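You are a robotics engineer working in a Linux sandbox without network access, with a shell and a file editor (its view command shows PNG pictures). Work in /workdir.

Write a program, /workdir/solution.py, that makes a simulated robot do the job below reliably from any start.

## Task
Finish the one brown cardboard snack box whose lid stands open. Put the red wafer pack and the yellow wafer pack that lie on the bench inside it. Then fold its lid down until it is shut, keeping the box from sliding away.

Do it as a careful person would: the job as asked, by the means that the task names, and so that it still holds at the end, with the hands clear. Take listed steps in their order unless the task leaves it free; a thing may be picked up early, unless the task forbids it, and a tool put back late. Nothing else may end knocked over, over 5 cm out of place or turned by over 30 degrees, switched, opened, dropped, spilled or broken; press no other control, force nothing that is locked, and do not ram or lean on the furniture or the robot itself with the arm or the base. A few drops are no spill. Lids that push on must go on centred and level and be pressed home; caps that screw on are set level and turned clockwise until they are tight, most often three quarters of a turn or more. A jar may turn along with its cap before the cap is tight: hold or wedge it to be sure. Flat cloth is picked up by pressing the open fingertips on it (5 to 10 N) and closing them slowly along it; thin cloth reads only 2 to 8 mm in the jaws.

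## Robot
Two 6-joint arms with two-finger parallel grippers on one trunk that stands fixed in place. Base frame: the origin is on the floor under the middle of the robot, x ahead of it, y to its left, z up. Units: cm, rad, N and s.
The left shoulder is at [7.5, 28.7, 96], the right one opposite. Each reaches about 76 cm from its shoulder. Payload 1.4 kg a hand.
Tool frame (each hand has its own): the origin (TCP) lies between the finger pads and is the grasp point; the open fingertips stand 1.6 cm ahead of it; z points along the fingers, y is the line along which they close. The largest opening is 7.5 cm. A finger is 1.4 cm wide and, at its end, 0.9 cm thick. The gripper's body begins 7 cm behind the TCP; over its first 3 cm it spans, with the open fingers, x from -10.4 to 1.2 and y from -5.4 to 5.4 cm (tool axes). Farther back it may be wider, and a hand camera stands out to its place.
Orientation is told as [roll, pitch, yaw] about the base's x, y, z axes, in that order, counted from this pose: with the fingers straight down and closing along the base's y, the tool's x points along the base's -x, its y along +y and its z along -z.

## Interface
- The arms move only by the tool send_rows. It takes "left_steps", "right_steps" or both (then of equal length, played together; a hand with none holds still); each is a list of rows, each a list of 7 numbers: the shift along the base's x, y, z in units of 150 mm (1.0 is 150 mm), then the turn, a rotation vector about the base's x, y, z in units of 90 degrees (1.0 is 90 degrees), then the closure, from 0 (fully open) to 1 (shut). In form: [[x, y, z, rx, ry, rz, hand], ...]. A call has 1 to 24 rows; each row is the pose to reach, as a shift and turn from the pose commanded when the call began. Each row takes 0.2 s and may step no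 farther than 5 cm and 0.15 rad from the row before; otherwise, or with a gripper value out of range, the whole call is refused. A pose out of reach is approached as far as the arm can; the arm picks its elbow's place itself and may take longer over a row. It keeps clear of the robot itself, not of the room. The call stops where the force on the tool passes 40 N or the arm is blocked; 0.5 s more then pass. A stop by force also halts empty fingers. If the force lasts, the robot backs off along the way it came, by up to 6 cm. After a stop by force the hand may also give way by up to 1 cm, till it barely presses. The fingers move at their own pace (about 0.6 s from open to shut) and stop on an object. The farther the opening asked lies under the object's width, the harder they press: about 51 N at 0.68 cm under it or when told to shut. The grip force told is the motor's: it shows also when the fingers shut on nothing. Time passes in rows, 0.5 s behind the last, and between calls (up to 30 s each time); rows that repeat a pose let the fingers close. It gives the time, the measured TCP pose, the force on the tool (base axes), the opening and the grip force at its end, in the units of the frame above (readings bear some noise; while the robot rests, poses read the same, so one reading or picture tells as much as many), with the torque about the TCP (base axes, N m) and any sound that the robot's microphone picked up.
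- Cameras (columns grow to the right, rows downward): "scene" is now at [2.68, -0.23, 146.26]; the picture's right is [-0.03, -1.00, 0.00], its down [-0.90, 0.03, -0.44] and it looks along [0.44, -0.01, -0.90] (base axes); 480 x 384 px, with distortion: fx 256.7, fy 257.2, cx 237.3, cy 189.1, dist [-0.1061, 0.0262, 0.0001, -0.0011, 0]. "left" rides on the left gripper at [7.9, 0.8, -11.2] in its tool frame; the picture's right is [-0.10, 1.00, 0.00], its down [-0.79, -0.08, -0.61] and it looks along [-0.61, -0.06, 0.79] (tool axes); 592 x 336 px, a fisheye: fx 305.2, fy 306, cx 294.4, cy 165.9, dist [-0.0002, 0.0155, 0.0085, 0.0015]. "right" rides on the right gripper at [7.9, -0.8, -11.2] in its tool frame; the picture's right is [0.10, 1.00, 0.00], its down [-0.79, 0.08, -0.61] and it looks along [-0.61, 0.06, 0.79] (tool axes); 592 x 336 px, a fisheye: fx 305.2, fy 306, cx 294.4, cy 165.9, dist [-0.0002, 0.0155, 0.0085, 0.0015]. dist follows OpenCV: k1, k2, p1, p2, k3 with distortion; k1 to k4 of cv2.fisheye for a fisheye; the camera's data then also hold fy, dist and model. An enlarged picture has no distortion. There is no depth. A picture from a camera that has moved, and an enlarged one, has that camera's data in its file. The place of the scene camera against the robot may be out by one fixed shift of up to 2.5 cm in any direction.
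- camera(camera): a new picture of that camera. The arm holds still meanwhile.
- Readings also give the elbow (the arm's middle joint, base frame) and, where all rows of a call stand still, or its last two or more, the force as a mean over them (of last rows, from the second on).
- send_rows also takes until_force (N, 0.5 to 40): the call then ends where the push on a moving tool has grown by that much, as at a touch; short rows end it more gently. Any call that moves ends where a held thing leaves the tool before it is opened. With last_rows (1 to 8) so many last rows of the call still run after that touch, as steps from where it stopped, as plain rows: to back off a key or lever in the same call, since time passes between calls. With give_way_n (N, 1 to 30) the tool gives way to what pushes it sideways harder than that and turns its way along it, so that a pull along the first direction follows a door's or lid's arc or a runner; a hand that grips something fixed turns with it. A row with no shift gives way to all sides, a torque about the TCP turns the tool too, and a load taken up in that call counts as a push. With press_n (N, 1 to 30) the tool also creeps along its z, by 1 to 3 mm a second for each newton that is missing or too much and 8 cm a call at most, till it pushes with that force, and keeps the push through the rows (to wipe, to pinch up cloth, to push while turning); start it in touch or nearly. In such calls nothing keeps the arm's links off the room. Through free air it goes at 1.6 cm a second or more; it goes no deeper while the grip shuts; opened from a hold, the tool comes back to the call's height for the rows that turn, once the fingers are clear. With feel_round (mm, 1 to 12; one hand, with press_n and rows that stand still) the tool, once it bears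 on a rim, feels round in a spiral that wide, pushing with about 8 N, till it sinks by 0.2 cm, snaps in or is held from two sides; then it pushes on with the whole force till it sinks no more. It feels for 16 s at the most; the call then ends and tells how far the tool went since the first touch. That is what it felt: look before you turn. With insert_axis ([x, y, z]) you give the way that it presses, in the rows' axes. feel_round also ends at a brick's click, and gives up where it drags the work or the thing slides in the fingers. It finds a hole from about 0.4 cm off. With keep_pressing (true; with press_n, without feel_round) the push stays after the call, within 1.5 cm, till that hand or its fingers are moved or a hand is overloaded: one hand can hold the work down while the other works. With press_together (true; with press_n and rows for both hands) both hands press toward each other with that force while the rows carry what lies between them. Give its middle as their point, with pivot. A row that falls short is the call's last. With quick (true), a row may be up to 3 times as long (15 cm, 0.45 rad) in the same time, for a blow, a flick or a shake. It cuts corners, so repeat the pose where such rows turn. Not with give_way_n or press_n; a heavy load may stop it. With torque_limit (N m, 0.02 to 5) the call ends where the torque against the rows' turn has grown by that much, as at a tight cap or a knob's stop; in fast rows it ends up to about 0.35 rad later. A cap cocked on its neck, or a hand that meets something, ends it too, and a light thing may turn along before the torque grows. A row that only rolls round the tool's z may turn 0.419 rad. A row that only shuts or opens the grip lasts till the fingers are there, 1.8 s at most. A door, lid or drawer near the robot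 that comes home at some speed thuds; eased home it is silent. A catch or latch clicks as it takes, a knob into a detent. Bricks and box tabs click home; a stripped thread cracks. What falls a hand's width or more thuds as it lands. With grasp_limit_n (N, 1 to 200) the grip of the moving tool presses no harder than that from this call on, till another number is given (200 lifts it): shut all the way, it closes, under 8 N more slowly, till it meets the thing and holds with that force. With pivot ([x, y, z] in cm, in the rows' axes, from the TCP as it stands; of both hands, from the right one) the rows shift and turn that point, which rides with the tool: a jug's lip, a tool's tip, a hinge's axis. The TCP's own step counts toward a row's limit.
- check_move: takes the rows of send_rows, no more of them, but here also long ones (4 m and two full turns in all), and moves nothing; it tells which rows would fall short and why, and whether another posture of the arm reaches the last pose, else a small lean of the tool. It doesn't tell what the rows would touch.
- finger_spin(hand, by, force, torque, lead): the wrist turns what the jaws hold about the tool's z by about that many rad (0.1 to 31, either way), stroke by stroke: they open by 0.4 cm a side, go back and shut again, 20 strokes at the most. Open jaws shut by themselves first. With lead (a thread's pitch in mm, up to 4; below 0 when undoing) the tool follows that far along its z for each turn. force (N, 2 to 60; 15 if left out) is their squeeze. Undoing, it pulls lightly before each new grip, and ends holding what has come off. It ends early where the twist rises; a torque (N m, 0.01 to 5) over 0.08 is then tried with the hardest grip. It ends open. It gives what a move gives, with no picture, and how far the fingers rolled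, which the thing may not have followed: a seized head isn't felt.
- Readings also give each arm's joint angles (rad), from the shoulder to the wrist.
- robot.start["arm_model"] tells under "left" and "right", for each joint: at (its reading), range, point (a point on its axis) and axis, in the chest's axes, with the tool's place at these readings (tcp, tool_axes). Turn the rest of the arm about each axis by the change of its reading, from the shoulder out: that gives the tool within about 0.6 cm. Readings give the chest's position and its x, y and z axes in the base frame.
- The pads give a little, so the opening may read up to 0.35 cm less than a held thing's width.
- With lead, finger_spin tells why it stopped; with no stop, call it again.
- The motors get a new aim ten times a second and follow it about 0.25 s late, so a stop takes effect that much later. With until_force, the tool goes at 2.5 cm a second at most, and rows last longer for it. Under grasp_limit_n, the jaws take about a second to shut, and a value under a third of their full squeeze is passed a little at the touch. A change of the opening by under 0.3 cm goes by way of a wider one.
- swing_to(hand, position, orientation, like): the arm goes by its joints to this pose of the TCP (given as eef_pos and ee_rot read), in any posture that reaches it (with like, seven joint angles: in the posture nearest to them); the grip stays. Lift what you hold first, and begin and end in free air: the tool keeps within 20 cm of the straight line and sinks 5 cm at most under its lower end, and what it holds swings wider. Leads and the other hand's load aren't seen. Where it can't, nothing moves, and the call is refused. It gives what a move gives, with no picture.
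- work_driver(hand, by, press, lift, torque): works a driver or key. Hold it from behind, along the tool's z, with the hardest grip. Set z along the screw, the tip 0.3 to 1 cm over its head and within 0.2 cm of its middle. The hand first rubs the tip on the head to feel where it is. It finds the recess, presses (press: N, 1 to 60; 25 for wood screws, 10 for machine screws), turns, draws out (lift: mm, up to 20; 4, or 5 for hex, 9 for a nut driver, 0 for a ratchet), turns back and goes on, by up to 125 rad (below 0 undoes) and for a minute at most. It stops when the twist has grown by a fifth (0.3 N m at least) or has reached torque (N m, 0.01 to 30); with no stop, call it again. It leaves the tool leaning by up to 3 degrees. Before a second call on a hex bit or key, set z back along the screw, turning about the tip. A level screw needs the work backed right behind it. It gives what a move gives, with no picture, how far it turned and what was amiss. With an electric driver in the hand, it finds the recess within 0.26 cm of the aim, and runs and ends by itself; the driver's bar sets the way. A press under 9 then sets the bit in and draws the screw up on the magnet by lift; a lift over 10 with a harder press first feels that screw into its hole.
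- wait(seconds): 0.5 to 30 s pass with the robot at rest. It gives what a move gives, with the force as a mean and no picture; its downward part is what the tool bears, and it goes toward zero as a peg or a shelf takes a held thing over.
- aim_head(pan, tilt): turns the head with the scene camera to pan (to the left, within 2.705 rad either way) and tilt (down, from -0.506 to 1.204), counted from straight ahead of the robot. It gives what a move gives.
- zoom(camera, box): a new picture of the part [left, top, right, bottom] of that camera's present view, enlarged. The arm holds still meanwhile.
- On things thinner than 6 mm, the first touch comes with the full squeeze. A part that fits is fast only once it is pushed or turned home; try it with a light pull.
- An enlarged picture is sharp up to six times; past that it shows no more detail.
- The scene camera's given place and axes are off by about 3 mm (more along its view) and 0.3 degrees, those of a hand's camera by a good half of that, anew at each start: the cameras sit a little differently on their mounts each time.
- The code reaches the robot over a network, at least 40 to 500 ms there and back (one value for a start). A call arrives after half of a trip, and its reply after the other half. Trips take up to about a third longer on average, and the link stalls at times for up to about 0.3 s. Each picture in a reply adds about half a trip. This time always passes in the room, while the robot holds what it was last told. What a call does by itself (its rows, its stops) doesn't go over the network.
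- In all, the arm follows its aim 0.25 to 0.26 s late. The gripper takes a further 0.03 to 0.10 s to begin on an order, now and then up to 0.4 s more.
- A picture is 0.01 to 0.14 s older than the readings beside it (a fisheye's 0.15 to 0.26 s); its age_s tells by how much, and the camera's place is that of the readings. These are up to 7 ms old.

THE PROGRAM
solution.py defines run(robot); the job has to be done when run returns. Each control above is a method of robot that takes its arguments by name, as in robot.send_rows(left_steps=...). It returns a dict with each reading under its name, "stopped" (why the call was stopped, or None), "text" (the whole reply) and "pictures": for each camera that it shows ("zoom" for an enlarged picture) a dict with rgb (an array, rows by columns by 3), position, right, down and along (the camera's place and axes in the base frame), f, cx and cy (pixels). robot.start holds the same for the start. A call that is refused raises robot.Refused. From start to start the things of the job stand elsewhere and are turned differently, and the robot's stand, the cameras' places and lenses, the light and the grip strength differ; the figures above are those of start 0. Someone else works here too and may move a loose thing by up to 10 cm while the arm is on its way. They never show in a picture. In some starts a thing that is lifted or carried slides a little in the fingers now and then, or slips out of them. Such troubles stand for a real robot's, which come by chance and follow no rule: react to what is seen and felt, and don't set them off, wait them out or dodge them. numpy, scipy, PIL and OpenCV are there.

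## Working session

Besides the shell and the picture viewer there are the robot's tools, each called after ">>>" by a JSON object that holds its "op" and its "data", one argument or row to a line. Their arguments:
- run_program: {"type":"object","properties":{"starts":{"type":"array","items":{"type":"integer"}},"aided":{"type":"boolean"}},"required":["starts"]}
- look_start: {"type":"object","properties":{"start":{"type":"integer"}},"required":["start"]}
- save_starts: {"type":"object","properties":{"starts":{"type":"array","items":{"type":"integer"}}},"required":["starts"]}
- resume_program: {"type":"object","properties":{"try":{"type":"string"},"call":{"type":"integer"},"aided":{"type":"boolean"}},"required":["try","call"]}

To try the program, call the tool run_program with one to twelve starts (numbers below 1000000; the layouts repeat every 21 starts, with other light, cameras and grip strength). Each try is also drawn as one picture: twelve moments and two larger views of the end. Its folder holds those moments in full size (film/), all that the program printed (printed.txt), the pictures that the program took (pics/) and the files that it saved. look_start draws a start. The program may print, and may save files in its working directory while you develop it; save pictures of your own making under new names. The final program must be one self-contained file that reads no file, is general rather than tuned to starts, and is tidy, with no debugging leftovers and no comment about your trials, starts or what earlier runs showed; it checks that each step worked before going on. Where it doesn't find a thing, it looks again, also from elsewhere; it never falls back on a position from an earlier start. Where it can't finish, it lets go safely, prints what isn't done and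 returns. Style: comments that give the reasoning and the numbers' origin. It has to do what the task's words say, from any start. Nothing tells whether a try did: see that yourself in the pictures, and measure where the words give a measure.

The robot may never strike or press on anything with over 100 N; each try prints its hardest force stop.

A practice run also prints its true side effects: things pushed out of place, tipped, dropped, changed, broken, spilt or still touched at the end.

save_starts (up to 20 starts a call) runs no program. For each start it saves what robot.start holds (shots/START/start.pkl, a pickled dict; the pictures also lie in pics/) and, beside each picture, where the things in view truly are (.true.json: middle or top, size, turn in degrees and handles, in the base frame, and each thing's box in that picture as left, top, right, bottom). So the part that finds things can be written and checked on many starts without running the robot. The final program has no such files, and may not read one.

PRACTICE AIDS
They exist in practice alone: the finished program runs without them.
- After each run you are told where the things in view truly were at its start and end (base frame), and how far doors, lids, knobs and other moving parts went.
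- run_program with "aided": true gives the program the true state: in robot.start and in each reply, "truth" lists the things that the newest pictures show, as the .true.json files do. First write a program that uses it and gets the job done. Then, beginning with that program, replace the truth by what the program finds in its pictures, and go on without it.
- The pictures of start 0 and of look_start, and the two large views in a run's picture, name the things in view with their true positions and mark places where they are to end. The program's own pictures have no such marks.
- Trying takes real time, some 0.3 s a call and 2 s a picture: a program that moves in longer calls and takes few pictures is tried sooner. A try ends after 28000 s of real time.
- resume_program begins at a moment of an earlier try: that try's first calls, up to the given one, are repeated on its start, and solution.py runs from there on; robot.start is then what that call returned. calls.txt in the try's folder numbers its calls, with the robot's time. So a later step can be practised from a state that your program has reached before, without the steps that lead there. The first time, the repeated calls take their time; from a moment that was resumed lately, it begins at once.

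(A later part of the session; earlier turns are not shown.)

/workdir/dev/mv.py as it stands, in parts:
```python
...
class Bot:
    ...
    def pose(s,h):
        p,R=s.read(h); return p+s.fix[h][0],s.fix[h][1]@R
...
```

```bash
cd /workdir; sed -E 's/pack [^]]*\] [-0-9.]+ [0-9.]+ ?//g' runs/008_start7/log.txt | awk '/^r /{sub(/err.*F/,"F"); printf "%s  ", $0; next}{print}' | cut -c1-200
```

```text
l 3.3 [ 22  45 100] err [-0.14 -0.04 -0.19] [ 0.2  0.5 -0.1] F [-3.4, -3.9, -2.8] w 7.51 None ["left joints allow a turn about the tool's z of: [1.396, -2.967]"]
r 4.3 [ 22 -47 100] F [3.9, -4.3, 2.3] w 7.5 None ["right joints allow a turn about the tool's z of: [2.967, -1.396]"]  r 9.0 [ 39.5 -21.5  94. ] F [-7.2, -3.0, -2.9] w 7.5 None ["right joints allow a
r 11.7 [ 45.6 -22.5  94. ] F [-8.6, -0.1, -3.2] w 0.0 None ["right joints allow a turn about the tool's z of: [2.094, -2.094]"]  r 13.0 [ 45.3 -22.6  87.1] F [1.6, 0.8, 1.6] w 0.0 None ["right joints 
r 15.7 [ 44.6 -18.2  87.3] F [-3.8, -1.9, -1.0] w 0.0 None ["right joints allow a turn about the tool's z of: [2.094, -2.094]"]  120 box [43.2, -6.8, 71.1] -171.0 lid 112.3 piv [44.1, -12.5, 77.5] til
r 16.8 [ 44.4 -16.7  88. ] F [-3.8, -2.4, 0.1] w 0.0 None ["right joints allow a turn about the tool's z of: [1.92, -2.094]"]  110 box [43.2, -6.8, 71.1] -171.0 lid 106.3 piv [44.1, -12.5, 77.5] tilt 
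r 17.9 [ 44.2 -15.1  88.4] F [-4.9, -2.8, -1.6] w 0.0 None ["right joints allow a turn about the tool's z of: [1.92, -2.269]"]  100 box [43.2, -6.7, 71.1] -170.0 lid 98.9 piv [44.2, -12.4, 77.5] tilt 
r 19.1 [ 43.9 -13.5  88.6] F [-3.2, -3.1, 0.5] w 0.0 None ["right joints allow a turn about the tool's z of: [1.92, -2.269]"]  90 box [43.2, -6.6, 71.1] -170.0 lid 92.0 piv [44.2, -12.3, 77.5] tilt 0 
r 20.4 [ 44.3 -15.9  88.2] F [4.3, 1.6, 2.6] w 0.0 None ["right joints allow a turn about the tool's z of: [1.92, -2.269]"]  back box [43.2, -6.6, 71.1] -170.0 lid 101.5 piv [44.2, -12.3, 77.5] tilt 0
r 22.1 [ 43.6 -11.9  88.4] F [-7.4, -4.8, -1.0] w 0.0 None ["right joints allow a turn about the tool's z of: [1.92, -2.269]"]  80 box [43.2, -6.5, 71.1] -169.0 lid 84.4 piv [44.3, -12.2, 77.5] tilt 0
r 23.2 [ 43.4 -10.3  88. ] F [-4.8, -2.2, -0.7] w 0.0 None ["right joints allow a turn about the tool's z of: [1.745, -2.269]"]  70 box [43.2, -6.5, 71.1] -169.0 lid 74.9 piv [44.3, -12.2, 77.5] tilt 
r 24.4 [43.2 -8.8 87.3] F [-8.6, -5.0, -0.8] w 0.0 None ["right joints allow a turn about the tool's z of: [1.745, -2.443]"]  60 box [43.3, -6.4, 71.1] -170.0 lid 65.7 piv [44.3, -12.1, 77.5] tilt 0 
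r 25.5 [42.9 -7.5 86.3] F [-7.3, -5.0, -0.6] w 0.0 None ["right joints allow a turn about the tool's z of: [1.745, -2.443]"]  50 box [43.3, -6.4, 71.1] -170.0 lid 54.6 piv [44.3, -12.1, 77.5] tilt 0 
r 26.8 [43.3 -9.5 87.7] F [3.7, 2.5, -0.8] w 0.0 None ["right joints allow a turn about the tool's z of: [1.745, -2.269]"]  back box [43.3, -6.4, 71.1] -170.0 lid 60.7 piv [44.3, -12.1, 77.5] tilt 0 
r 28.5 [42.8 -6.3 85.2] F [-3.1, -2.2, 0.6] w 0.0 None ["right joints allow a turn about the tool's z of: [1.745, -2.443]"]  40 box [43.3, -6.4, 71.1] -170.0 lid 44.1 piv [44.3, -12.1, 77.5] tilt 0 
r 29.7 [42.6 -5.4 83.8] F [-2.3, -2.7, 1.3] w 0.0 None ["right joints allow a turn about the tool's z of: [1.745, -2.443]"]  30 box [43.3, -6.4, 71.1] -170.0 lid 33.0 piv [44.3, -12.1, 77.5] tilt 0 
r 30.8 [42.5 -4.7 82.3] F [-1.0, -1.4, 0.5] w 0.0 None ["right joints allow a turn about the tool's z of: [1.745, -2.443]"]  20 box [43.3, -6.4, 71.1] -170.0 lid 22.1 piv [44.3, -12.1, 77.5] tilt 0 
r 32.1 [42.7 -5.8 84.5] F [1.8, 1.1, -2.8] w 0.0 None ["right joints allow a turn about the tool's z of: [1.745, -2.443]"]  back box [43.3, -6.4, 71.1] -170.0 lid 23.4 piv [44.3, -12.1, 77.5] tilt 0 
r 33.8 [42.4 -4.3 80.7] F [-2.3, -2.5, 2.4] w 0.0 None ["right joints allow a turn about the tool's z of: [1.745, -2.443]"]  10 box [43.3, -6.4, 71.1] -170.0 lid 12.6 piv [44.3, -12.1, 77.5] tilt 0 
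r 34.8 [42.4 -4.1 79.9] F [1.8, 0.7, 1.7] w 0.0 None ["right joints allow a turn about the tool's z of: [1.745, -2.443]"]  5 box [43.3, -6.4, 71.1] -170.0 lid 7.0 piv [44.3, -12.1, 77.5] tilt 0 
r 35.7 [42.4 -4.1 79.4] F [0.4, 0.2, 1.6] w 0.0 None ["right joints allow a turn about the tool's z of: [1.745, -2.443]"]  2 box [43.3, -6.4, 71.1] -170.0 lid 3.3 piv [44.3, -12.1, 77.5] tilt 0 
r 36.6 [42.4 -4.1 79.1] F [0.8, -0.4, 1.5] w 0.0 None ["right joints allow a turn about the tool's z of: [1.745, -2.443]"]  0 box [43.3, -6.4, 71.1] -170.0 lid 1.0 piv [44.3, -12.1, 77.5] tilt 0 
r 37.5 [42.4 -4.1 78.7] F [1.3, 0.3, 2.3] w 0.0 None ["right joints allow a turn about the tool's z of: [1.745, -2.443]", 'heard: thud']  -2 box [43.3, -6.4, 71.1] -170.0 lid -0.0 piv [44.3, -12.1, 77
r 38.5 [42.4 -4.1 78.4] F [2.6, 0.7, 4.7] w 0.0 None ["right joints allow a turn about the tool's z of: [1.745, -2.443]"]  -4 box [43.3, -6.4, 71.1] -170.0 lid -0.0 piv [44.3, -12.1, 77.5] tilt 0 
r 39.4 [42.4 -4.2 78.1] F [1.8, 0.8, 6.0] w 0.0 None ["right joints allow a turn about the tool's z of: [1.745, -2.443]"]  -6 box [43.3, -6.4, 71.1] -170.0 lid -0.0 piv [44.3, -12.1, 77.5] tilt 0 
r 40.9 [42.7 -4.  89.5] F [-1.4, -2.8, -1.9] w 0.0 None ["right joints allow a turn about the tool's z of: [1.745, -2.443]"]  box [43.2, -6.4, 71.1] -170.0 lid 0.8 piv [44.3, -12.1, 77.5] tilt 0 
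box [43.2, -6.4, 71.1] -170.0 lid 0.8 piv [44.3, -12.1, 77.5] tilt 0 
```

View /workdir/runs/008_start7/film.png

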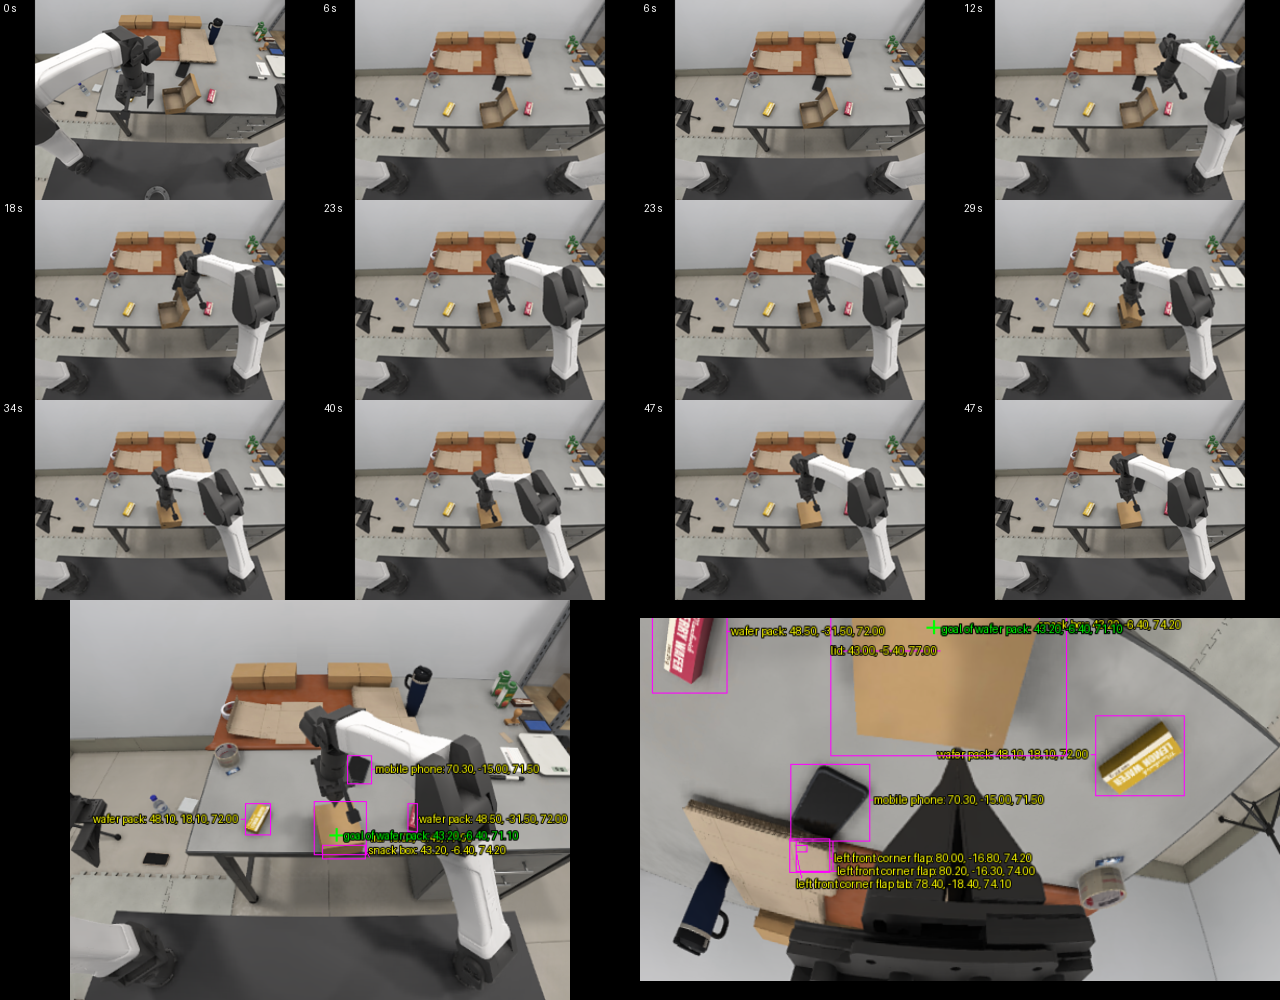

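```bash
mkdir -p /workdir/src; cd /workdir/src; cat > a_geometry.py <<'E'
"""Put the red and the yellow wafer pack into the open snack box and fold its lid shut.

The head camera finds the things on the bench.  Its place is uncertain by 2.5 cm and the hands
lie some degrees off their readings, so each hand measures a thing again with its own camera
just before it works on it.  Both fit the edges of a model of the box or pack to the picture.
The bench lies near the end of the arms' reach, so hand poses are searched for, with a model of
the arm and the hand, rather than fixed.  Units: cm, rad, N.
"""
import itertools
from collections import namedtuple

import cv2
import numpy as np
from scipy.spatial.transform import Rotation

# ------------------------------------------------------------------------------- geometry

X, Y, Z = np.eye(3)
DOWN = np.diag([-1.0, 1.0, -1.0])        # the tool's axes at roll = pitch = yaw = 0
SIDE = {"left": 1.0, "right": -1.0}
OTHER = {"left": "right", "right": "left"}
rad = np.radians

# A place and the matrix whose columns are the axes there; both may be stacks of many.
Pose = namedtuple("Pose", "p R")


def unit(v):
    return v / np.linalg.norm(v, axis=-1, keepdims=True)


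def rot(vector):
    return Rotation.from_rotvec(vector).as_matrix()


def turn(axis, angles):
    return rot(np.multiply.outer(angles, axis))


def rotvec(R):
    return Rotation.from_matrix(R).as_rotvec()


def apply(R, v):
    return (R @ np.asarray(v, float)[..., None])[..., 0]


def compose(a, b):
    """The pose b, which is told in the frame a, in the frame that a is told in."""
    return Pose(a.p + apply(a.R, b.p), a.R @ b.R)


def invert(a):
    back = np.swapaxes(a.R, -1, -2)
    return Pose(-apply(back, a.p), back)


def shifted(pose, by):
    return Pose(pose.p + by, pose.R)


def take(poses, index):
    return Pose(poses.p[index], poses.R[index])


def stack(poses):
    return Pose(np.array([a.p for a in poses]), np.array([a.R for a in poses]))


def to_world(pose, points):
    """Points (n, 3) of a frame in the world; of a stack of N frames, (N, n, 3)."""
    return points @ np.swapaxes(pose.R, -1, -2) + pose.p[..., None, :]


def to_local(pose, points):
    return (points - pose.p) @ pose.R


def yaw_of(R):
    return np.arctan2(R[1, 0], R[0, 0])


def grid(*values):
    """All combinations of the values, as one flat array for each."""
    return [a.ravel() for a in np.meshgrid(*values, indexing="ij")]


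# ------------------------------------------------------------------------------ the things

# The box's frame: origin under the middle of its floor, x along the hinge, y toward the hinge.
# Its measures come from fitting this model to enlarged pictures of it.
BOX_X, BOX_Y, BOX_H = 6.87, 5.8, 6.42    # half length, half width and height, outside
ROOM_X, ROOM_Y = 6.45, 5.5               # half length and half width, inside
FLOOR = 0.1                              # thickness of the card
HINGE = np.array([0.0, 5.87, 6.59])
LID_X, LID_LENGTH, FLAP = 7.02, 11.72, 2.97
LID_OPEN = rad(117.4)                    # where the open lid rests by its own weight
PACK = np.array([4.6, 2.0, 1.0])         # half sizes of a wafer pack
STRIPE = -1.1                            # where its label turns white, across its width

Box = namedtuple("Box", "pose lid")
Block = namedtuple("Block", "pose half")


def lid_frame(angle):
    """In the box's frame: x along the hinge, -y toward the lid's free edge, z out of its top."""
    return Pose(HINGE, turn(X, -angle))


def corners(half):
    return np.array(list(itertools.product((-1, 1), repeat=3))) * half


def lying(pack):
    """A pack as a block with its x along the pack's length and its z most nearly upward."""
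    up = 1 + np.abs(pack.R[2, 1:]).argmax()
    x, z = pack.R[:, 0], pack.R[:, up] * np.sign(pack.R[2, up])
    return Block(Pose(pack.p, np.column_stack([x, np.cross(z, x), z])), PACK[[0, 3 - up, up]])


def outside(*excess):
    """Signed distance to a block from how far a point exceeds its half size along each axis."""
    return (np.sqrt(sum(np.maximum(e, 0) ** 2 for e in excess))
            + np.minimum(np.maximum.reduce(excess), 0))


def block_distance(block, points):
    return outside(*np.moveaxis(np.abs(to_local(block.pose, points)) - block.half, -1, 0))


def wall_distance(box, points):
    x, y, z = np.moveaxis(np.abs(to_local(box.pose, points)), -1, 0)
    ring = np.maximum(outside(x - BOX_X, y - BOX_Y), np.minimum(ROOM_X - x, ROOM_Y - y))
    return outside(ring, z - BOX_H)


def lid_distance(box, points):
    x, y, z = np.moveaxis(to_local(compose(box.pose, lid_frame(box.lid)), points), -1, 0)
    solid = outside(np.abs(x) - LID_X, np.abs(y + LID_LENGTH / 2) - LID_LENGTH / 2,
                    np.abs(z + FLAP / 2) - FLAP / 2)
    hollow = np.minimum.reduce([LID_X - np.abs(x), y + LID_LENGTH, -z]) - 2 * FLOOR
    return np.maximum(solid, hollow)


# ------------------------------------------------------------------------------- the robot

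# Link lengths and joint ranges, from robot.start["arm_model"] (both arms are built alike).
BASE = np.array([6.0, 30.0, 96.0])       # on the left arm's first axis, at shoulder height
SHOULDER, UPPER_ARM, FOREARM = 2.0, 26.4, np.array([24.5, 6.0])
WRIST_LINK = 7.4
WRIST = np.array([-4.4, 0.0, -16.63])    # where the last two axes meet, in the tool's frame
LOWEST = np.array([-2.583, -1.536, 0.035, -1.536, 0.035, -2.059])
HIGHEST = np.array([3.019, 2.059, 3.054, 1.536, 3.107, 2.059])
FULL_OPENING = 7.5
TIP = np.array([0.0, 0.0, 1.6])

# A finger is a triangular wedge.  Rows, measured in side views of the hand: z, least x, greatest
# x, thickness.
FINGER = np.array([[-6.8, -9.6, 0.7, 2.3], [-5.9, -9.6, 0.7, 2.3], [-4.6, -7.8, 0.7, 2.3],
                   [-3.4, -5.8, 0.7, 1.9], [-1.75, -3.7, 0.7, 1.35], [0.2, -1.9, 0.65, 0.85],
                   [1.6, -0.5, 0.6, 0.5]])
# Balls (x, y, z, radius) that cover the rest of the hand, from the same views.
PALM = np.array(
    [(x, y, -7.8, 1.3) for x in np.linspace(-8.8, -0.3, 6) for y in np.linspace(-3.6, 3.6, 5)]
    + [(-4.4, 0, -11, 3.3), (-4.4, 0, -14, 3.3), (-8.3, 0, -10, 1.8)]      # motor
    + [(x, 0, -12.7, 1.0) for x in np.arange(0.5, 7, 1.2)]                 # camera's stalk
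    + [(8.5, 0, -12, 2.2)])                                                # camera


def finger_points(width):
    """Points about 0.8 cm apart on the outer faces and along the edges of both fingers."""
    points = []
    for z in np.linspace(FINGER[-1, 0], FINGER[0, 0], 12):
        low, high, thick = (np.interp(z, FINGER[:, 0], FINGER[:, k]) for k in (1, 2, 3))
        points += [(x, width / 2 + thick, z) for x in np.linspace(low, high, 2 + int(high - low))]
        points += [(x, width / 2 + t, z) for x in (low, high) for t in (0, thick / 2)]
    points = np.array(points)
    return np.concatenate([points, points * [1, -1, 1]])


def joints_for(side, pose):
    """Joint angles for tool poses (elbow up), and the cm that the arm could stretch farther."""
    wrist = pose.p + apply(pose.R, WRIST) - BASE * [1, SIDE[side], 1]
    heading = np.arctan2(wrist[..., 1], wrist[..., 0])
    R = turn(Z, -heading) @ pose.R                     # the arm now lies in the x-z plane
    pitch = np.arctan2(-R[..., 0, 2], -R[..., 2, 2])
    lean = np.arcsin(np.clip(R[..., 1, 2], -1, 1))
    rest = turn(X, -lean) @ turn(Y, -pitch) @ R @ DOWN
    roll = np.arctan2(rest[..., 1, 0], rest[..., 0, 0])
    out = np.hypot(wrist[..., 0], wrist[..., 1]) - SHOULDER + WRIST_LINK * np.sin(pitch)
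    up = wrist[..., 2] + WRIST_LINK * np.cos(pitch)
    span, fore = np.hypot(out, up), np.hypot(*FOREARM)
    bend = np.arccos(np.clip((span**2 - UPPER_ARM**2 - fore**2) / (2 * UPPER_ARM * fore), -1, 1))
    shoulder = np.arctan2(out, up) - np.arctan2(fore * np.sin(bend), UPPER_ARM + fore * np.cos(bend))
    elbow = bend + np.arctan2(FOREARM[1], FOREARM[0])
    s = SIDE[side]
    q = np.stack([-s * heading, shoulder, elbow, pitch - shoulder - elbow + np.pi,
                  np.pi / 2 + s * lean, s * roll], -1)
    return q, UPPER_ARM + fore - span


def arm_at(side, q):
    """For joint angles: the tool's pose, and balls (centres, radii) that cover the arm."""
    s = SIDE[side]
    q = np.moveaxis(q, -1, 0)
    R = turn(Z, -s * q[0])
    shoulder = BASE * [1, s, 1] + apply(R, SHOULDER * X)
    R = R @ turn(Y, q[1])
    elbow = shoulder + apply(R, UPPER_ARM * Z)
    R = R @ turn(Y, q[2] - np.pi / 2)
    knuckle = elbow + apply(R, [FOREARM[0], 0, FOREARM[1]])
    R = R @ turn(Y, q[3] - np.pi / 2)
    wrist, outward = knuckle - apply(R, WRIST_LINK * Z), R[..., 0]
    R = R @ turn(X, s * (q[4] - np.pi / 2)) @ turn(Z, s * q[5]) @ DOWN
    # The wrist's second motor, 3.8 cm in radius, stands 9.7 cm out along its axis.
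    balls = [wrist, wrist + 5 * outward, wrist + 7.5 * outward, (wrist + knuckle) / 2 + 2 * outward]
    balls += [knuckle + t * (elbow - knuckle) for t in np.linspace(0, 1, 6)]
    return Pose(wrist - apply(R, WRIST), R), np.stack(balls, -2), np.full(len(balls), 4.3)
E
cat > ../dev/build.sh <<'E'
#!/bin/bash
cd /workdir/src; cat [a-z]_*.py > /workdir/dev/sol.py
E
chmod +x ../dev/build.sh; ../dev/build.sh; cd ../dev; python3 - <<'E'
import sol,kin,numpy as np
rng=np.random.default_rng(0)
for side in('left','right'):
    q=np.array([0,.5,1.5,.7,1.57,0])+rng.uniform(-.7,.7,(5,6))
    P=sol.arm_at(side,q)[0]
    print(np.abs(sol.joints_for(side,P)[0]-q).max(),max(np.abs(kin.fk(side,x)[0]-p).max()+np.abs(kin.fk(side,x)[1]-R).max() for x,p,R in zip(q,*P)), sol.joints_for(side,sol.take(P,0))[0].shape)
print(len(sol.finger_points(4)),len(sol.PALM))
E
```

```text
3.4416913763379853e-15 1.4432899320127035e-14 (6,)
1.1102230246251565e-15 1.432187701766452e-14 (6,)
272 40
```

```bash
cd /workdir/src; cat > c_planning.py <<'E'


# -------------------------------------------------------------------------------- planning

GRIP_OPENING = 6.2       # about 1 cm on either side of a pack
RELEASE_GAP = 0.9        # the jaws part by this much to let go: there is little room in the box
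HOVER = 7.0              # a hand looks at a pack from this far back along its fingers
RELAY_COST = 4.0         # plans are rated in cm of drop; a second grip is worth so much

Plan = namedtuple("Plan", "cost arm grasp spot")
Release = namedtuple("Release", "cost pose entry landing")


class Room:
    """What is known of the bench, in the frame of the head camera's pictures."""

    def __init__(self, box, packs):
        self.box, self.packs = box, packs
        self.bench = box.pose.p[2]

    def without(self, colour):
        return Room(self.box, {c: pack for c, pack in self.packs.items() if c != colour})

    def having(self, colour, pack):
        return Room(self.box, {**self.packs, colour: pack})

    def in_box(self, pack):
        """Whether the pack lies between the walls and leaves the lid room to shut."""
        points = to_local(self.box.pose, to_world(pack, corners(PACK)))
        return bool((np.abs(points).max(0) < [BOX_X + 0.6, BOX_Y + 0.6, BOX_H]).all())

    def distance(self, points):
        """From the box and the packs; the bench is left to the caller."""
        return np.minimum.reduce([wall_distance(self.box, points), lid_distance(self.box, points)]
                                 + [block_distance(lying(a), points) for a in self.packs.values()])


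class Arm:
    """An arm, with the shift and twist from its readings to where it is in the room's frame."""

    def __init__(self, side):
        self.side = side
        self.shift, self.twist = np.zeros(3), np.eye(3)

    def to_reading(self, pose):
        return Pose(pose.p - self.shift, self.twist.T @ pose.R)

    def from_reading(self, pose):
        return Pose(pose.p + self.shift, self.twist @ pose.R)

    def joints(self, pose):
        return joints_for(self.side, self.to_reading(pose))[0]

    def reach(self, pose):
        """The cm of stretch to spare; 0.05 rad left in a joint counts as 1 cm."""
        q, stretch = joints_for(self.side, self.to_reading(pose))
        return np.minimum(stretch, 20 * np.minimum(q - LOWEST, HIGHEST - q).min(-1))

    def heading(self, point):
        return np.arctan2(point[1] - SIDE[self.side] * BASE[1], point[0] - BASE[0])

    def balls(self, pose):
        """Centres and radii of the balls that cover the arm and the hand but for its fingers."""
        read, centres, radii = arm_at(self.side, self.joints(pose))
        centres = (centres - read.p[..., None, :]) @ self.twist.T + pose.p[..., None, :]
        return (np.concatenate([to_world(pose, PALM[:, :3]), centres], -2),
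                np.concatenate([PALM[:, 3], radii]))

    def outline(self, pose, width):
        """The same with a few balls more for the fingers: to keep the two arms apart."""
        centres, radii = self.balls(pose)
        fingers = np.array([(x, s * (width / 2 + 0.5), z) for s in (-1, 1)
                            for x, z in ((0, 0.5), (-1.3, -2), (-1, -5), (-4, -4.5), (-7.5, -5.8))])
        return (np.concatenate([centres, to_world(pose, fingers)], -2),
                np.concatenate([radii, np.full(len(fingers), 1.9)]))

    def clearance(self, room, pose, width, held=None):
        """How far the arm and its load are from the things.  Fingers and load may near the bench."""
        points = finger_points(width)
        if held is not None:
            points = np.concatenate([points, block_points(held)])
        centres, radii = self.balls(pose)
        rest = np.minimum(room.distance(centres), centres[..., 2] - room.bench) - radii
        return np.minimum(room.distance(to_world(pose, points)).min(-1), rest.min(-1))


def block_points(block):
    """Points on the four long edges of a block."""
    along, across, up = grid(np.linspace(-1, 1, 11), (-1, 1), (-1, 1))
    return to_world(block.pose, np.column_stack([along, across, up]) * block.half)


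def low_points(width, held=None):
    """The points of the tool that can come nearest to the bench: fingertips and load."""
    tips = np.array([(x, s * (width / 2 + t), TIP[2])
                     for x in FINGER[-1, 1:3] for s in (-1, 1) for t in (0, FINGER[-1, 3])])
    return tips if held is None else np.concatenate([tips, to_world(held.pose, corners(held.half))])


def gap_between(a, b):
    """The least distance between two sets of balls, of which the first may be a stack."""
    apart = np.linalg.norm(a[0][..., :, None, :] - b[0], axis=-1) - a[1][:, None] - b[1]
    return apart.min((-2, -1))


def short_of(value, wanted):
    return np.maximum(wanted - value, 0)


def hover_of(grasp):
    return shifted(grasp, -HOVER * grasp.R[..., 2])


def lift_of(grasp):
    """Halfway between straight up and back along the fingers, which spares the arm's reach."""
    return shifted(grasp, 5.0 * unit(Z - grasp.R[..., 2]))


def held_after(grasp, pack):
    block = lying(pack)
    return Block(compose(invert(grasp), block.pose), block.half)


def grasps(arm, room, colour):
    """Grips across the pack's width, cheapest first, as (cost, pitch, offset, pose).

    Pitching the hand along the pack costs the grip nothing, up to 44 degrees, where the camera
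    nears the bench.  Rolling or skewing it worsens the grip and is only done to gain reach: at 15
    degrees of roll the upper fingertip still meets the pack's side.
    """
    block, others = lying(room.packs[colour]), room.without(colour)
    flip, pitch, roll, skew, offset = grid((0, 180), (0, 10, 20, 28, 36, 44), (-15, -10, -5, 0, 5, 10, 15),
                                           (-28, -14, 0, 14, 28), (0, -1.5, 1.5))
    R = block.pose.R @ turn(Z, rad(flip + skew)) @ turn(X, rad(roll)) @ turn(Y, -rad(pitch)) @ DOWN
    forward = apply(block.pose.R @ turn(Z, rad(flip)), X)
    # The pads' middle, 0.8 cm behind the tips, goes over the pack, the lowest tip 0.35 cm over the
    # surface that the pack lies on.
    p = block.pose.p + offset[:, None] * forward - 0.5 * apply(R, TIP)
    base = block.pose.p[2] - block.half[2]
    p[:, 2] += base + 0.35 - to_world(Pose(p, R), low_points(GRIP_OPENING))[..., 2].min(-1)
    poses = Pose(p, R)
    reach = np.minimum.reduce([arm.reach(a) for a in (poses, hover_of(poses), lift_of(poses))])
    cost = ((roll / 10) ** 2 + (skew / 12) ** 2 + 0.2 * np.abs(offset) + 0.4 * short_of(reach, 2.0)
            + 0.5 * short_of(44, pitch + 4) / 4)
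    index = np.flatnonzero(reach > 0.7)
    if not len(index):
        return []
    poses = take(poses, index)
    clear = np.minimum.reduce([arm.clearance(others, a, GRIP_OPENING)
                               for a in (poses, hover_of(poses), lift_of(poses))])
    cost = cost[index] + 1.5 * short_of(clear, 1.5)
    return [(cost[k], pitch[index[k]], offset[index[k]], take(poses, k))
            for k in np.argsort(cost) if clear[k] > 0.4]


def box_landings(room, half, side_costs):
    """Places in the box for a pack, as arrays of x, y, yaw, cost.

    Two packs fit side by side either way round.  The first is to leave room for the second;
    side_costs tells what each of its four places makes the second one cost.  Where the hand cannot
    get there, one pack goes on top of the other: 4 cm of the box's 6.4.
    """
    spots = [(x, s * y, 0) for s in (-1, 1) for y in (2.1, 2.5, 2.9) for x in (-0.8, 0, 0.8)]
    spots += [(s * x, 0, 90) for s in (-1, 1) for x in (2.2, 2.7, 3.2, 3.7)]
    spots += [(0, y, 0) for y in (-1.4, 0, 1.4)] + [(x, 0, 90) for x in (-1.4, 0, 1.4)]
    spots += [(0, 0, yaw) for yaw in (-45, -20, 20, 45)]
    x, y, yaw = np.array(spots, float).T
    cost = 0.1 * np.abs(x) * (yaw == 0)
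    inside = [pack for pack in room.packs.values() if room.in_box(pack)]
    if inside:
        landed = compose(room.box.pose, Pose(np.column_stack([x, y, 0 * x + FLOOR + 1]), turn(Z, rad(yaw))))
        outline = to_world(landed, block_points(Block(Pose(0 * Z, np.eye(3)), half * [1, 1, 0])))
        gap = block_distance(lying(inside[0]), outline).min(-1)
        cost += np.where(gap < 0.1, 5.0, short_of(gap, 0.7))
    else:
        left = np.where(yaw == 0, ROOM_Y + np.abs(y), ROOM_X + np.abs(x)) - half[1]
        beside = (left > 5.3) & np.isin(yaw, (0, 90)) & (np.hypot(x, y) > 2)
        side = np.where(yaw == 0, y > 0, 2 + (x > 0))
        cost += np.where(beside, short_of(left, 6.6) + np.asarray(side_costs)[side], 7.0)
    return x, y, rad(yaw), cost


def best_release(arm, room, held, frame, landings, bound=np.inf):
    """The pose from which the held pack drops least into one of the landings, or None.

    The pack may be let go tilted, and is raised until the hand has room.
    """
    x, y, yaw, cost = landings
    k, flip, pitch, roll = grid(np.arange(len(x)), (0, np.pi), (-20, -10, 0, 10, 20), np.arange(-32, 33, 8))
    R = frame.R @ turn(Z, yaw[k] + flip) @ turn(Y, rad(pitch)) @ turn(X, rad(roll))
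    middle = to_world(frame, np.column_stack([x[k], y[k], 0 * x[k]]))
    poses = compose(Pose(middle, R), invert(held.pose))
    width = 2 * held.half[1] + RELEASE_GAP
    lowest = to_world(poses, low_points(width, held))[..., 2].min(-1)
    rise = frame.p[2] + FLOOR + 0.2 - lowest
    poses = shifted(poses, rise[:, None] * Z)
    cost = cost[k] + rise - held.half[2] + 0.5 * (pitch / 15) ** 2 + 0.8 * (roll / 25) ** 2
    entries = shifted(poses, (BOX_H + 1.5) * Z)
    reach = np.minimum(arm.reach(poses), arm.reach(entries))
    cost = np.where(reach > 0.7, cost + 0.4 * short_of(reach, 2.0), np.inf)
    # Heights and poses are tried in the order of their cost before the clearance is known, until
    # none can beat the best.
    heights = np.arange(0, BOX_H - 1, 0.5)
    costs = cost[:, None] + heights + 0.5 * short_of(2.5, heights)
    order = np.argsort(costs, axis=None)
    best = None
    for first in range(0, min(len(order), 6000), 150):
        i, h = np.unravel_index(order[first:first + 150], costs.shape)
        if not costs[i[0], h[0]] < bound:
            break
        raised = shifted(take(poses, i), heights[h, None] * Z)
        clear = arm.clearance(room, raised, width, held)
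        for j in np.flatnonzero(clear > 0.3):
            if costs[i[j], h[j]] + 2.5 * short_of(clear[j], 0.8) < bound:
                pose, entry = take(raised, j), take(entries, i[j])
                way = Pose(np.linspace(pose.p, entry.p, 6), np.tile(pose.R, (6, 1, 1)))
                least = arm.clearance(room, way, width, held).min()
                total = costs[i[j], h[j]] + 2.5 * short_of(least, 0.8)
                if least > 0.3 and total < bound:
                    spot = k[i[j]]
                    bound, best = total, Release(total, pose, entry, (x[spot], y[spot], yaw[spot]))
    return best


def release_in_box(arm, room, held, side_costs=(0, 0, 0, 0), bound=np.inf):
    return best_release(arm, room, held, room.box.pose, box_landings(room, held.half, side_costs), bound)


def direct_plan(arms, room, colour, side_costs=(0, 0, 0, 0), bound=np.inf):
    """The cheapest way to take a pack into the box with one grip, or None."""
    best, tried = None, set()
    options = [(*grasp, arm) for arm in arms for grasp in grasps(arm, room, colour)]
    for cost, pitch, offset, grasp, arm in sorted(options, key=lambda option: option[0]):
        if cost < bound and (arm.side, pitch, offset) not in tried:
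            tried.add((arm.side, pitch, offset))
            held = held_after(grasp, room.packs[colour])
            release = release_in_box(arm, room.without(colour), held, side_costs, bound - cost)
            if release:
                bound = cost + release.cost
                best = Plan(bound, arm, grasp, None)
    return best
E
cd ../dev; ./build.sh; cat > tp.py <<'E'
from sol import *
import json,time,sys
np.set_printoptions(precision=1,suppress=True,linewidth=200)
def layout(s):
    th=json.load(open(f'../shots/{s}/pics/000_scene.true.json'))['things']
    b=[t for t in th if t['name']=='snack box' and 'top' in t][0]
    ps=sorted([t for t in th if t['name']=='wafer pack'],key=lambda t:t['centre'][1])
    box=Box(Pose(np.array(b['top'])-[0,0,.1],turn(Z,rad(b['yaw']))),LID_OPEN)
    return Room(box,{c:Pose(np.array(t['centre']),turn(Z,rad(t['yaw']))) for c,t in zip(('red','yellow'),ps)})
def describe(room,colour,plan,sc=(0,0,0,0)):
    if plan is None: return 'None',None
    held=held_after(plan.grasp,room.packs[colour])
    rel=release_in_box(plan.arm,room.without(colour),held,sc)
    P=compose(rel.pose,held.pose); g=lying(room.packs[colour]).pose.R.T@plan.grasp.R
    x,y,yaw=rel.landing
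    land=compose(room.box.pose,Pose(np.array([x,y,1.1]),turn(Z,yaw)))
    return f"{plan.arm.side[0]} c{plan.cost:.1f} rel{rel.cost:.1f} p{np.degrees(np.arcsin(abs(g[0,2]))):.0f} r{np.degrees(np.arcsin(abs(g[2,1]))):.0f} land({x},{y},{np.degrees(yaw):.0f}) drop{P.p[2]-72.1:.1f} tilt{np.degrees(np.arcsin(np.abs(P.R[2,:2])))}",land
if __name__=='__main__':
  arms=[Arm('left'),Arm('right')]
  for s in range(21):
    room=layout(s); t=time.time()
    p=direct_plan(arms,room,'red'); d,land=describe(room,'red',p); t1=time.time()-t
    d2=''
    if land is not None:
        r2=room.having('red',land); d2=describe(r2,'yellow',direct_plan(arms,r2,'yellow'))[0]
    print(s,d,'|',d2,f'{t1:.1f} {time.time()-t:.1f}',flush=True)
E
timeout 560 python3 tp.py
```

```text
0 r c3.3 rel3.3 p20 r0 land(0.8,-2.1,0) drop0.7 tilt[ 0. 16.] | l c5.0 rel4.7 p28 r0 land(0.0,2.1,0) drop2.5 tilt[10.  15.8] 3.5 6.7
1 r c4.9 rel4.9 p36 r0 land(0.0,-2.1,0) drop2.2 tilt[ 0. 16.] | l c5.0 rel4.7 p28 r0 land(0.0,2.1,0) drop2.5 tilt[10.  15.8] 1.9 4.1
2 r c1.1 rel1.1 p28 r0 land(2.2,0.0,90) drop0.7 tilt[ 0. 16.] | l c3.5 rel3.5 p36 r0 land(-2.2,0.0,90) drop3.0 tilt[0. 8.] 0.9 2.0
3 r c1.1 rel1.1 p28 r0 land(2.2,0.0,90) drop0.7 tilt[ 0. 16.] | r c6.7 rel4.0 p32 r10 land(-2.2,0.0,90) drop2.0 tilt[10.  15.8] 0.6 3.9
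4 r c2.0 rel1.7 p28 r0 land(2.2,0.0,90) drop0.5 tilt[0. 8.] | l c4.9 rel3.1 p28 r10 land(-2.2,0.0,90) drop2.2 tilt[ 0. 16.] 0.9 1.6
5 r c3.8 rel2.8 p36 r10 land(0.0,2.1,0) drop0.5 tilt[0. 8.] | l c7.1 rel7.1 p36 r0 land(0.8,-2.1,0) drop4.5 tilt[10.  15.8] 1.5 5.6
6 r c1.1 rel1.1 p28 r0 land(2.2,0.0,90) drop0.7 tilt[ 0. 16.] | l c8.6 rel8.3 p36 r0 land(0.0,0.0,-20) drop3.0 tilt[10.  0.] 1.1 5.3
7 r c1.9 rel1.9 p20 r0 land(2.2,0.0,90) drop0.5 tilt[0. 8.] | l c3.5 rel3.5 p36 r0 land(-2.2,0.0,90) drop3.0 tilt[0. 8.] 1.9 3.4
8 r c1.1 rel1.1 p28 r0 land(2.2,0.0,90) drop0.7 tilt[ 0. 16.] | l c7.1 rel7.1 p10 r0 land(-2.7,0.0,90) drop4.7 tilt[10.   7.9] 0.8 4.8
9 r c5.8 rel4.8 p44 r5 land(-0.8,2.1,0) drop1.7 tilt[10.  23.6] | l c8.3 rel7.0 p28 r10 land(0.0,-2.1,0) drop4.5 tilt[20.   7.5] 1.4 5.0
10 r c7.4 rel4.5 p44 r10 land(-0.8,-2.1,0) drop2.0 tilt[0. 8.] | l c5.0 rel4.7 p28 r0 land(0.0,2.1,0) drop2.5 tilt[10.  15.8] 1.7 4.0
11 r c2.4 rel2.4 p36 r0 land(2.2,0.0,90) drop1.2 tilt[ 0. 16.] | l c8.1 rel8.1 p36 r0 land(0.0,0.0,0) drop2.7 tilt[0. 0.] 1.9 4.4
12 r c5.2 rel5.2 p28 r0 land(0.0,-2.1,0) drop2.0 tilt[10.  15.8] | l c5.7 rel5.4 p36 r0 land(0.0,2.1,0) drop2.5 tilt[10.  15.8] 1.9 3.1
13 r c1.1 rel1.1 p28 r0 land(-2.2,0.0,90) drop0.7 tilt[ 0. 16.] | l c3.5 rel3.5 p28 r0 land(2.2,0.0,90) drop3.0 tilt[0. 8.] 1.0 2.1
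14 r c1.1 rel1.1 p28 r0 land(-2.2,0.0,90) drop0.7 tilt[ 0. 16.] | l c5.6 rel3.2 p28 r15 land(2.7,0.0,90) drop1.9 tilt[ 0. 24.] 1.1 1.5
15 r c2.3 rel1.8 p36 r5 land(-2.2,0.0,90) drop1.2 tilt[10.   7.9] | l c3.5 rel3.5 p36 r0 land(2.2,0.0,90) drop3.0 tilt[0. 8.] 0.3 1.1
16 r c1.1 rel1.1 p28 r0 land(2.2,0.0,90) drop0.7 tilt[ 0. 16.] | l c10.6 rel8.0 p41 r5 land(0.0,-1.4,0) drop2.7 tilt[0. 0.] 0.9 2.5
17 None |  0.2 0.2
18 r c3.2 rel2.9 p36 r0 land(-2.2,0.0,90) drop1.5 tilt[10.  15.8] | l c3.5 rel3.5 p28 r0 land(2.2,0.0,90) drop3.0 tilt[0. 8.] 0.9 2.2
19 r c1.4 rel0.8 p36 r5 land(-2.2,0.0,90) drop0.5 tilt[0. 8.] | l c3.5 rel3.5 p36 r0 land(2.2,0.0,90) drop3.0 tilt[0. 8.] 0.3 1.2
20 r c1.1 rel1.1 p28 r0 land(-2.2,0.0,90) drop0.7 tilt[ 0. 16.] | l c3.5 rel3.5 p36 r0 land(2.2,0.0,90) drop3.0 tilt[0. 8.] 1.2 2.1
```

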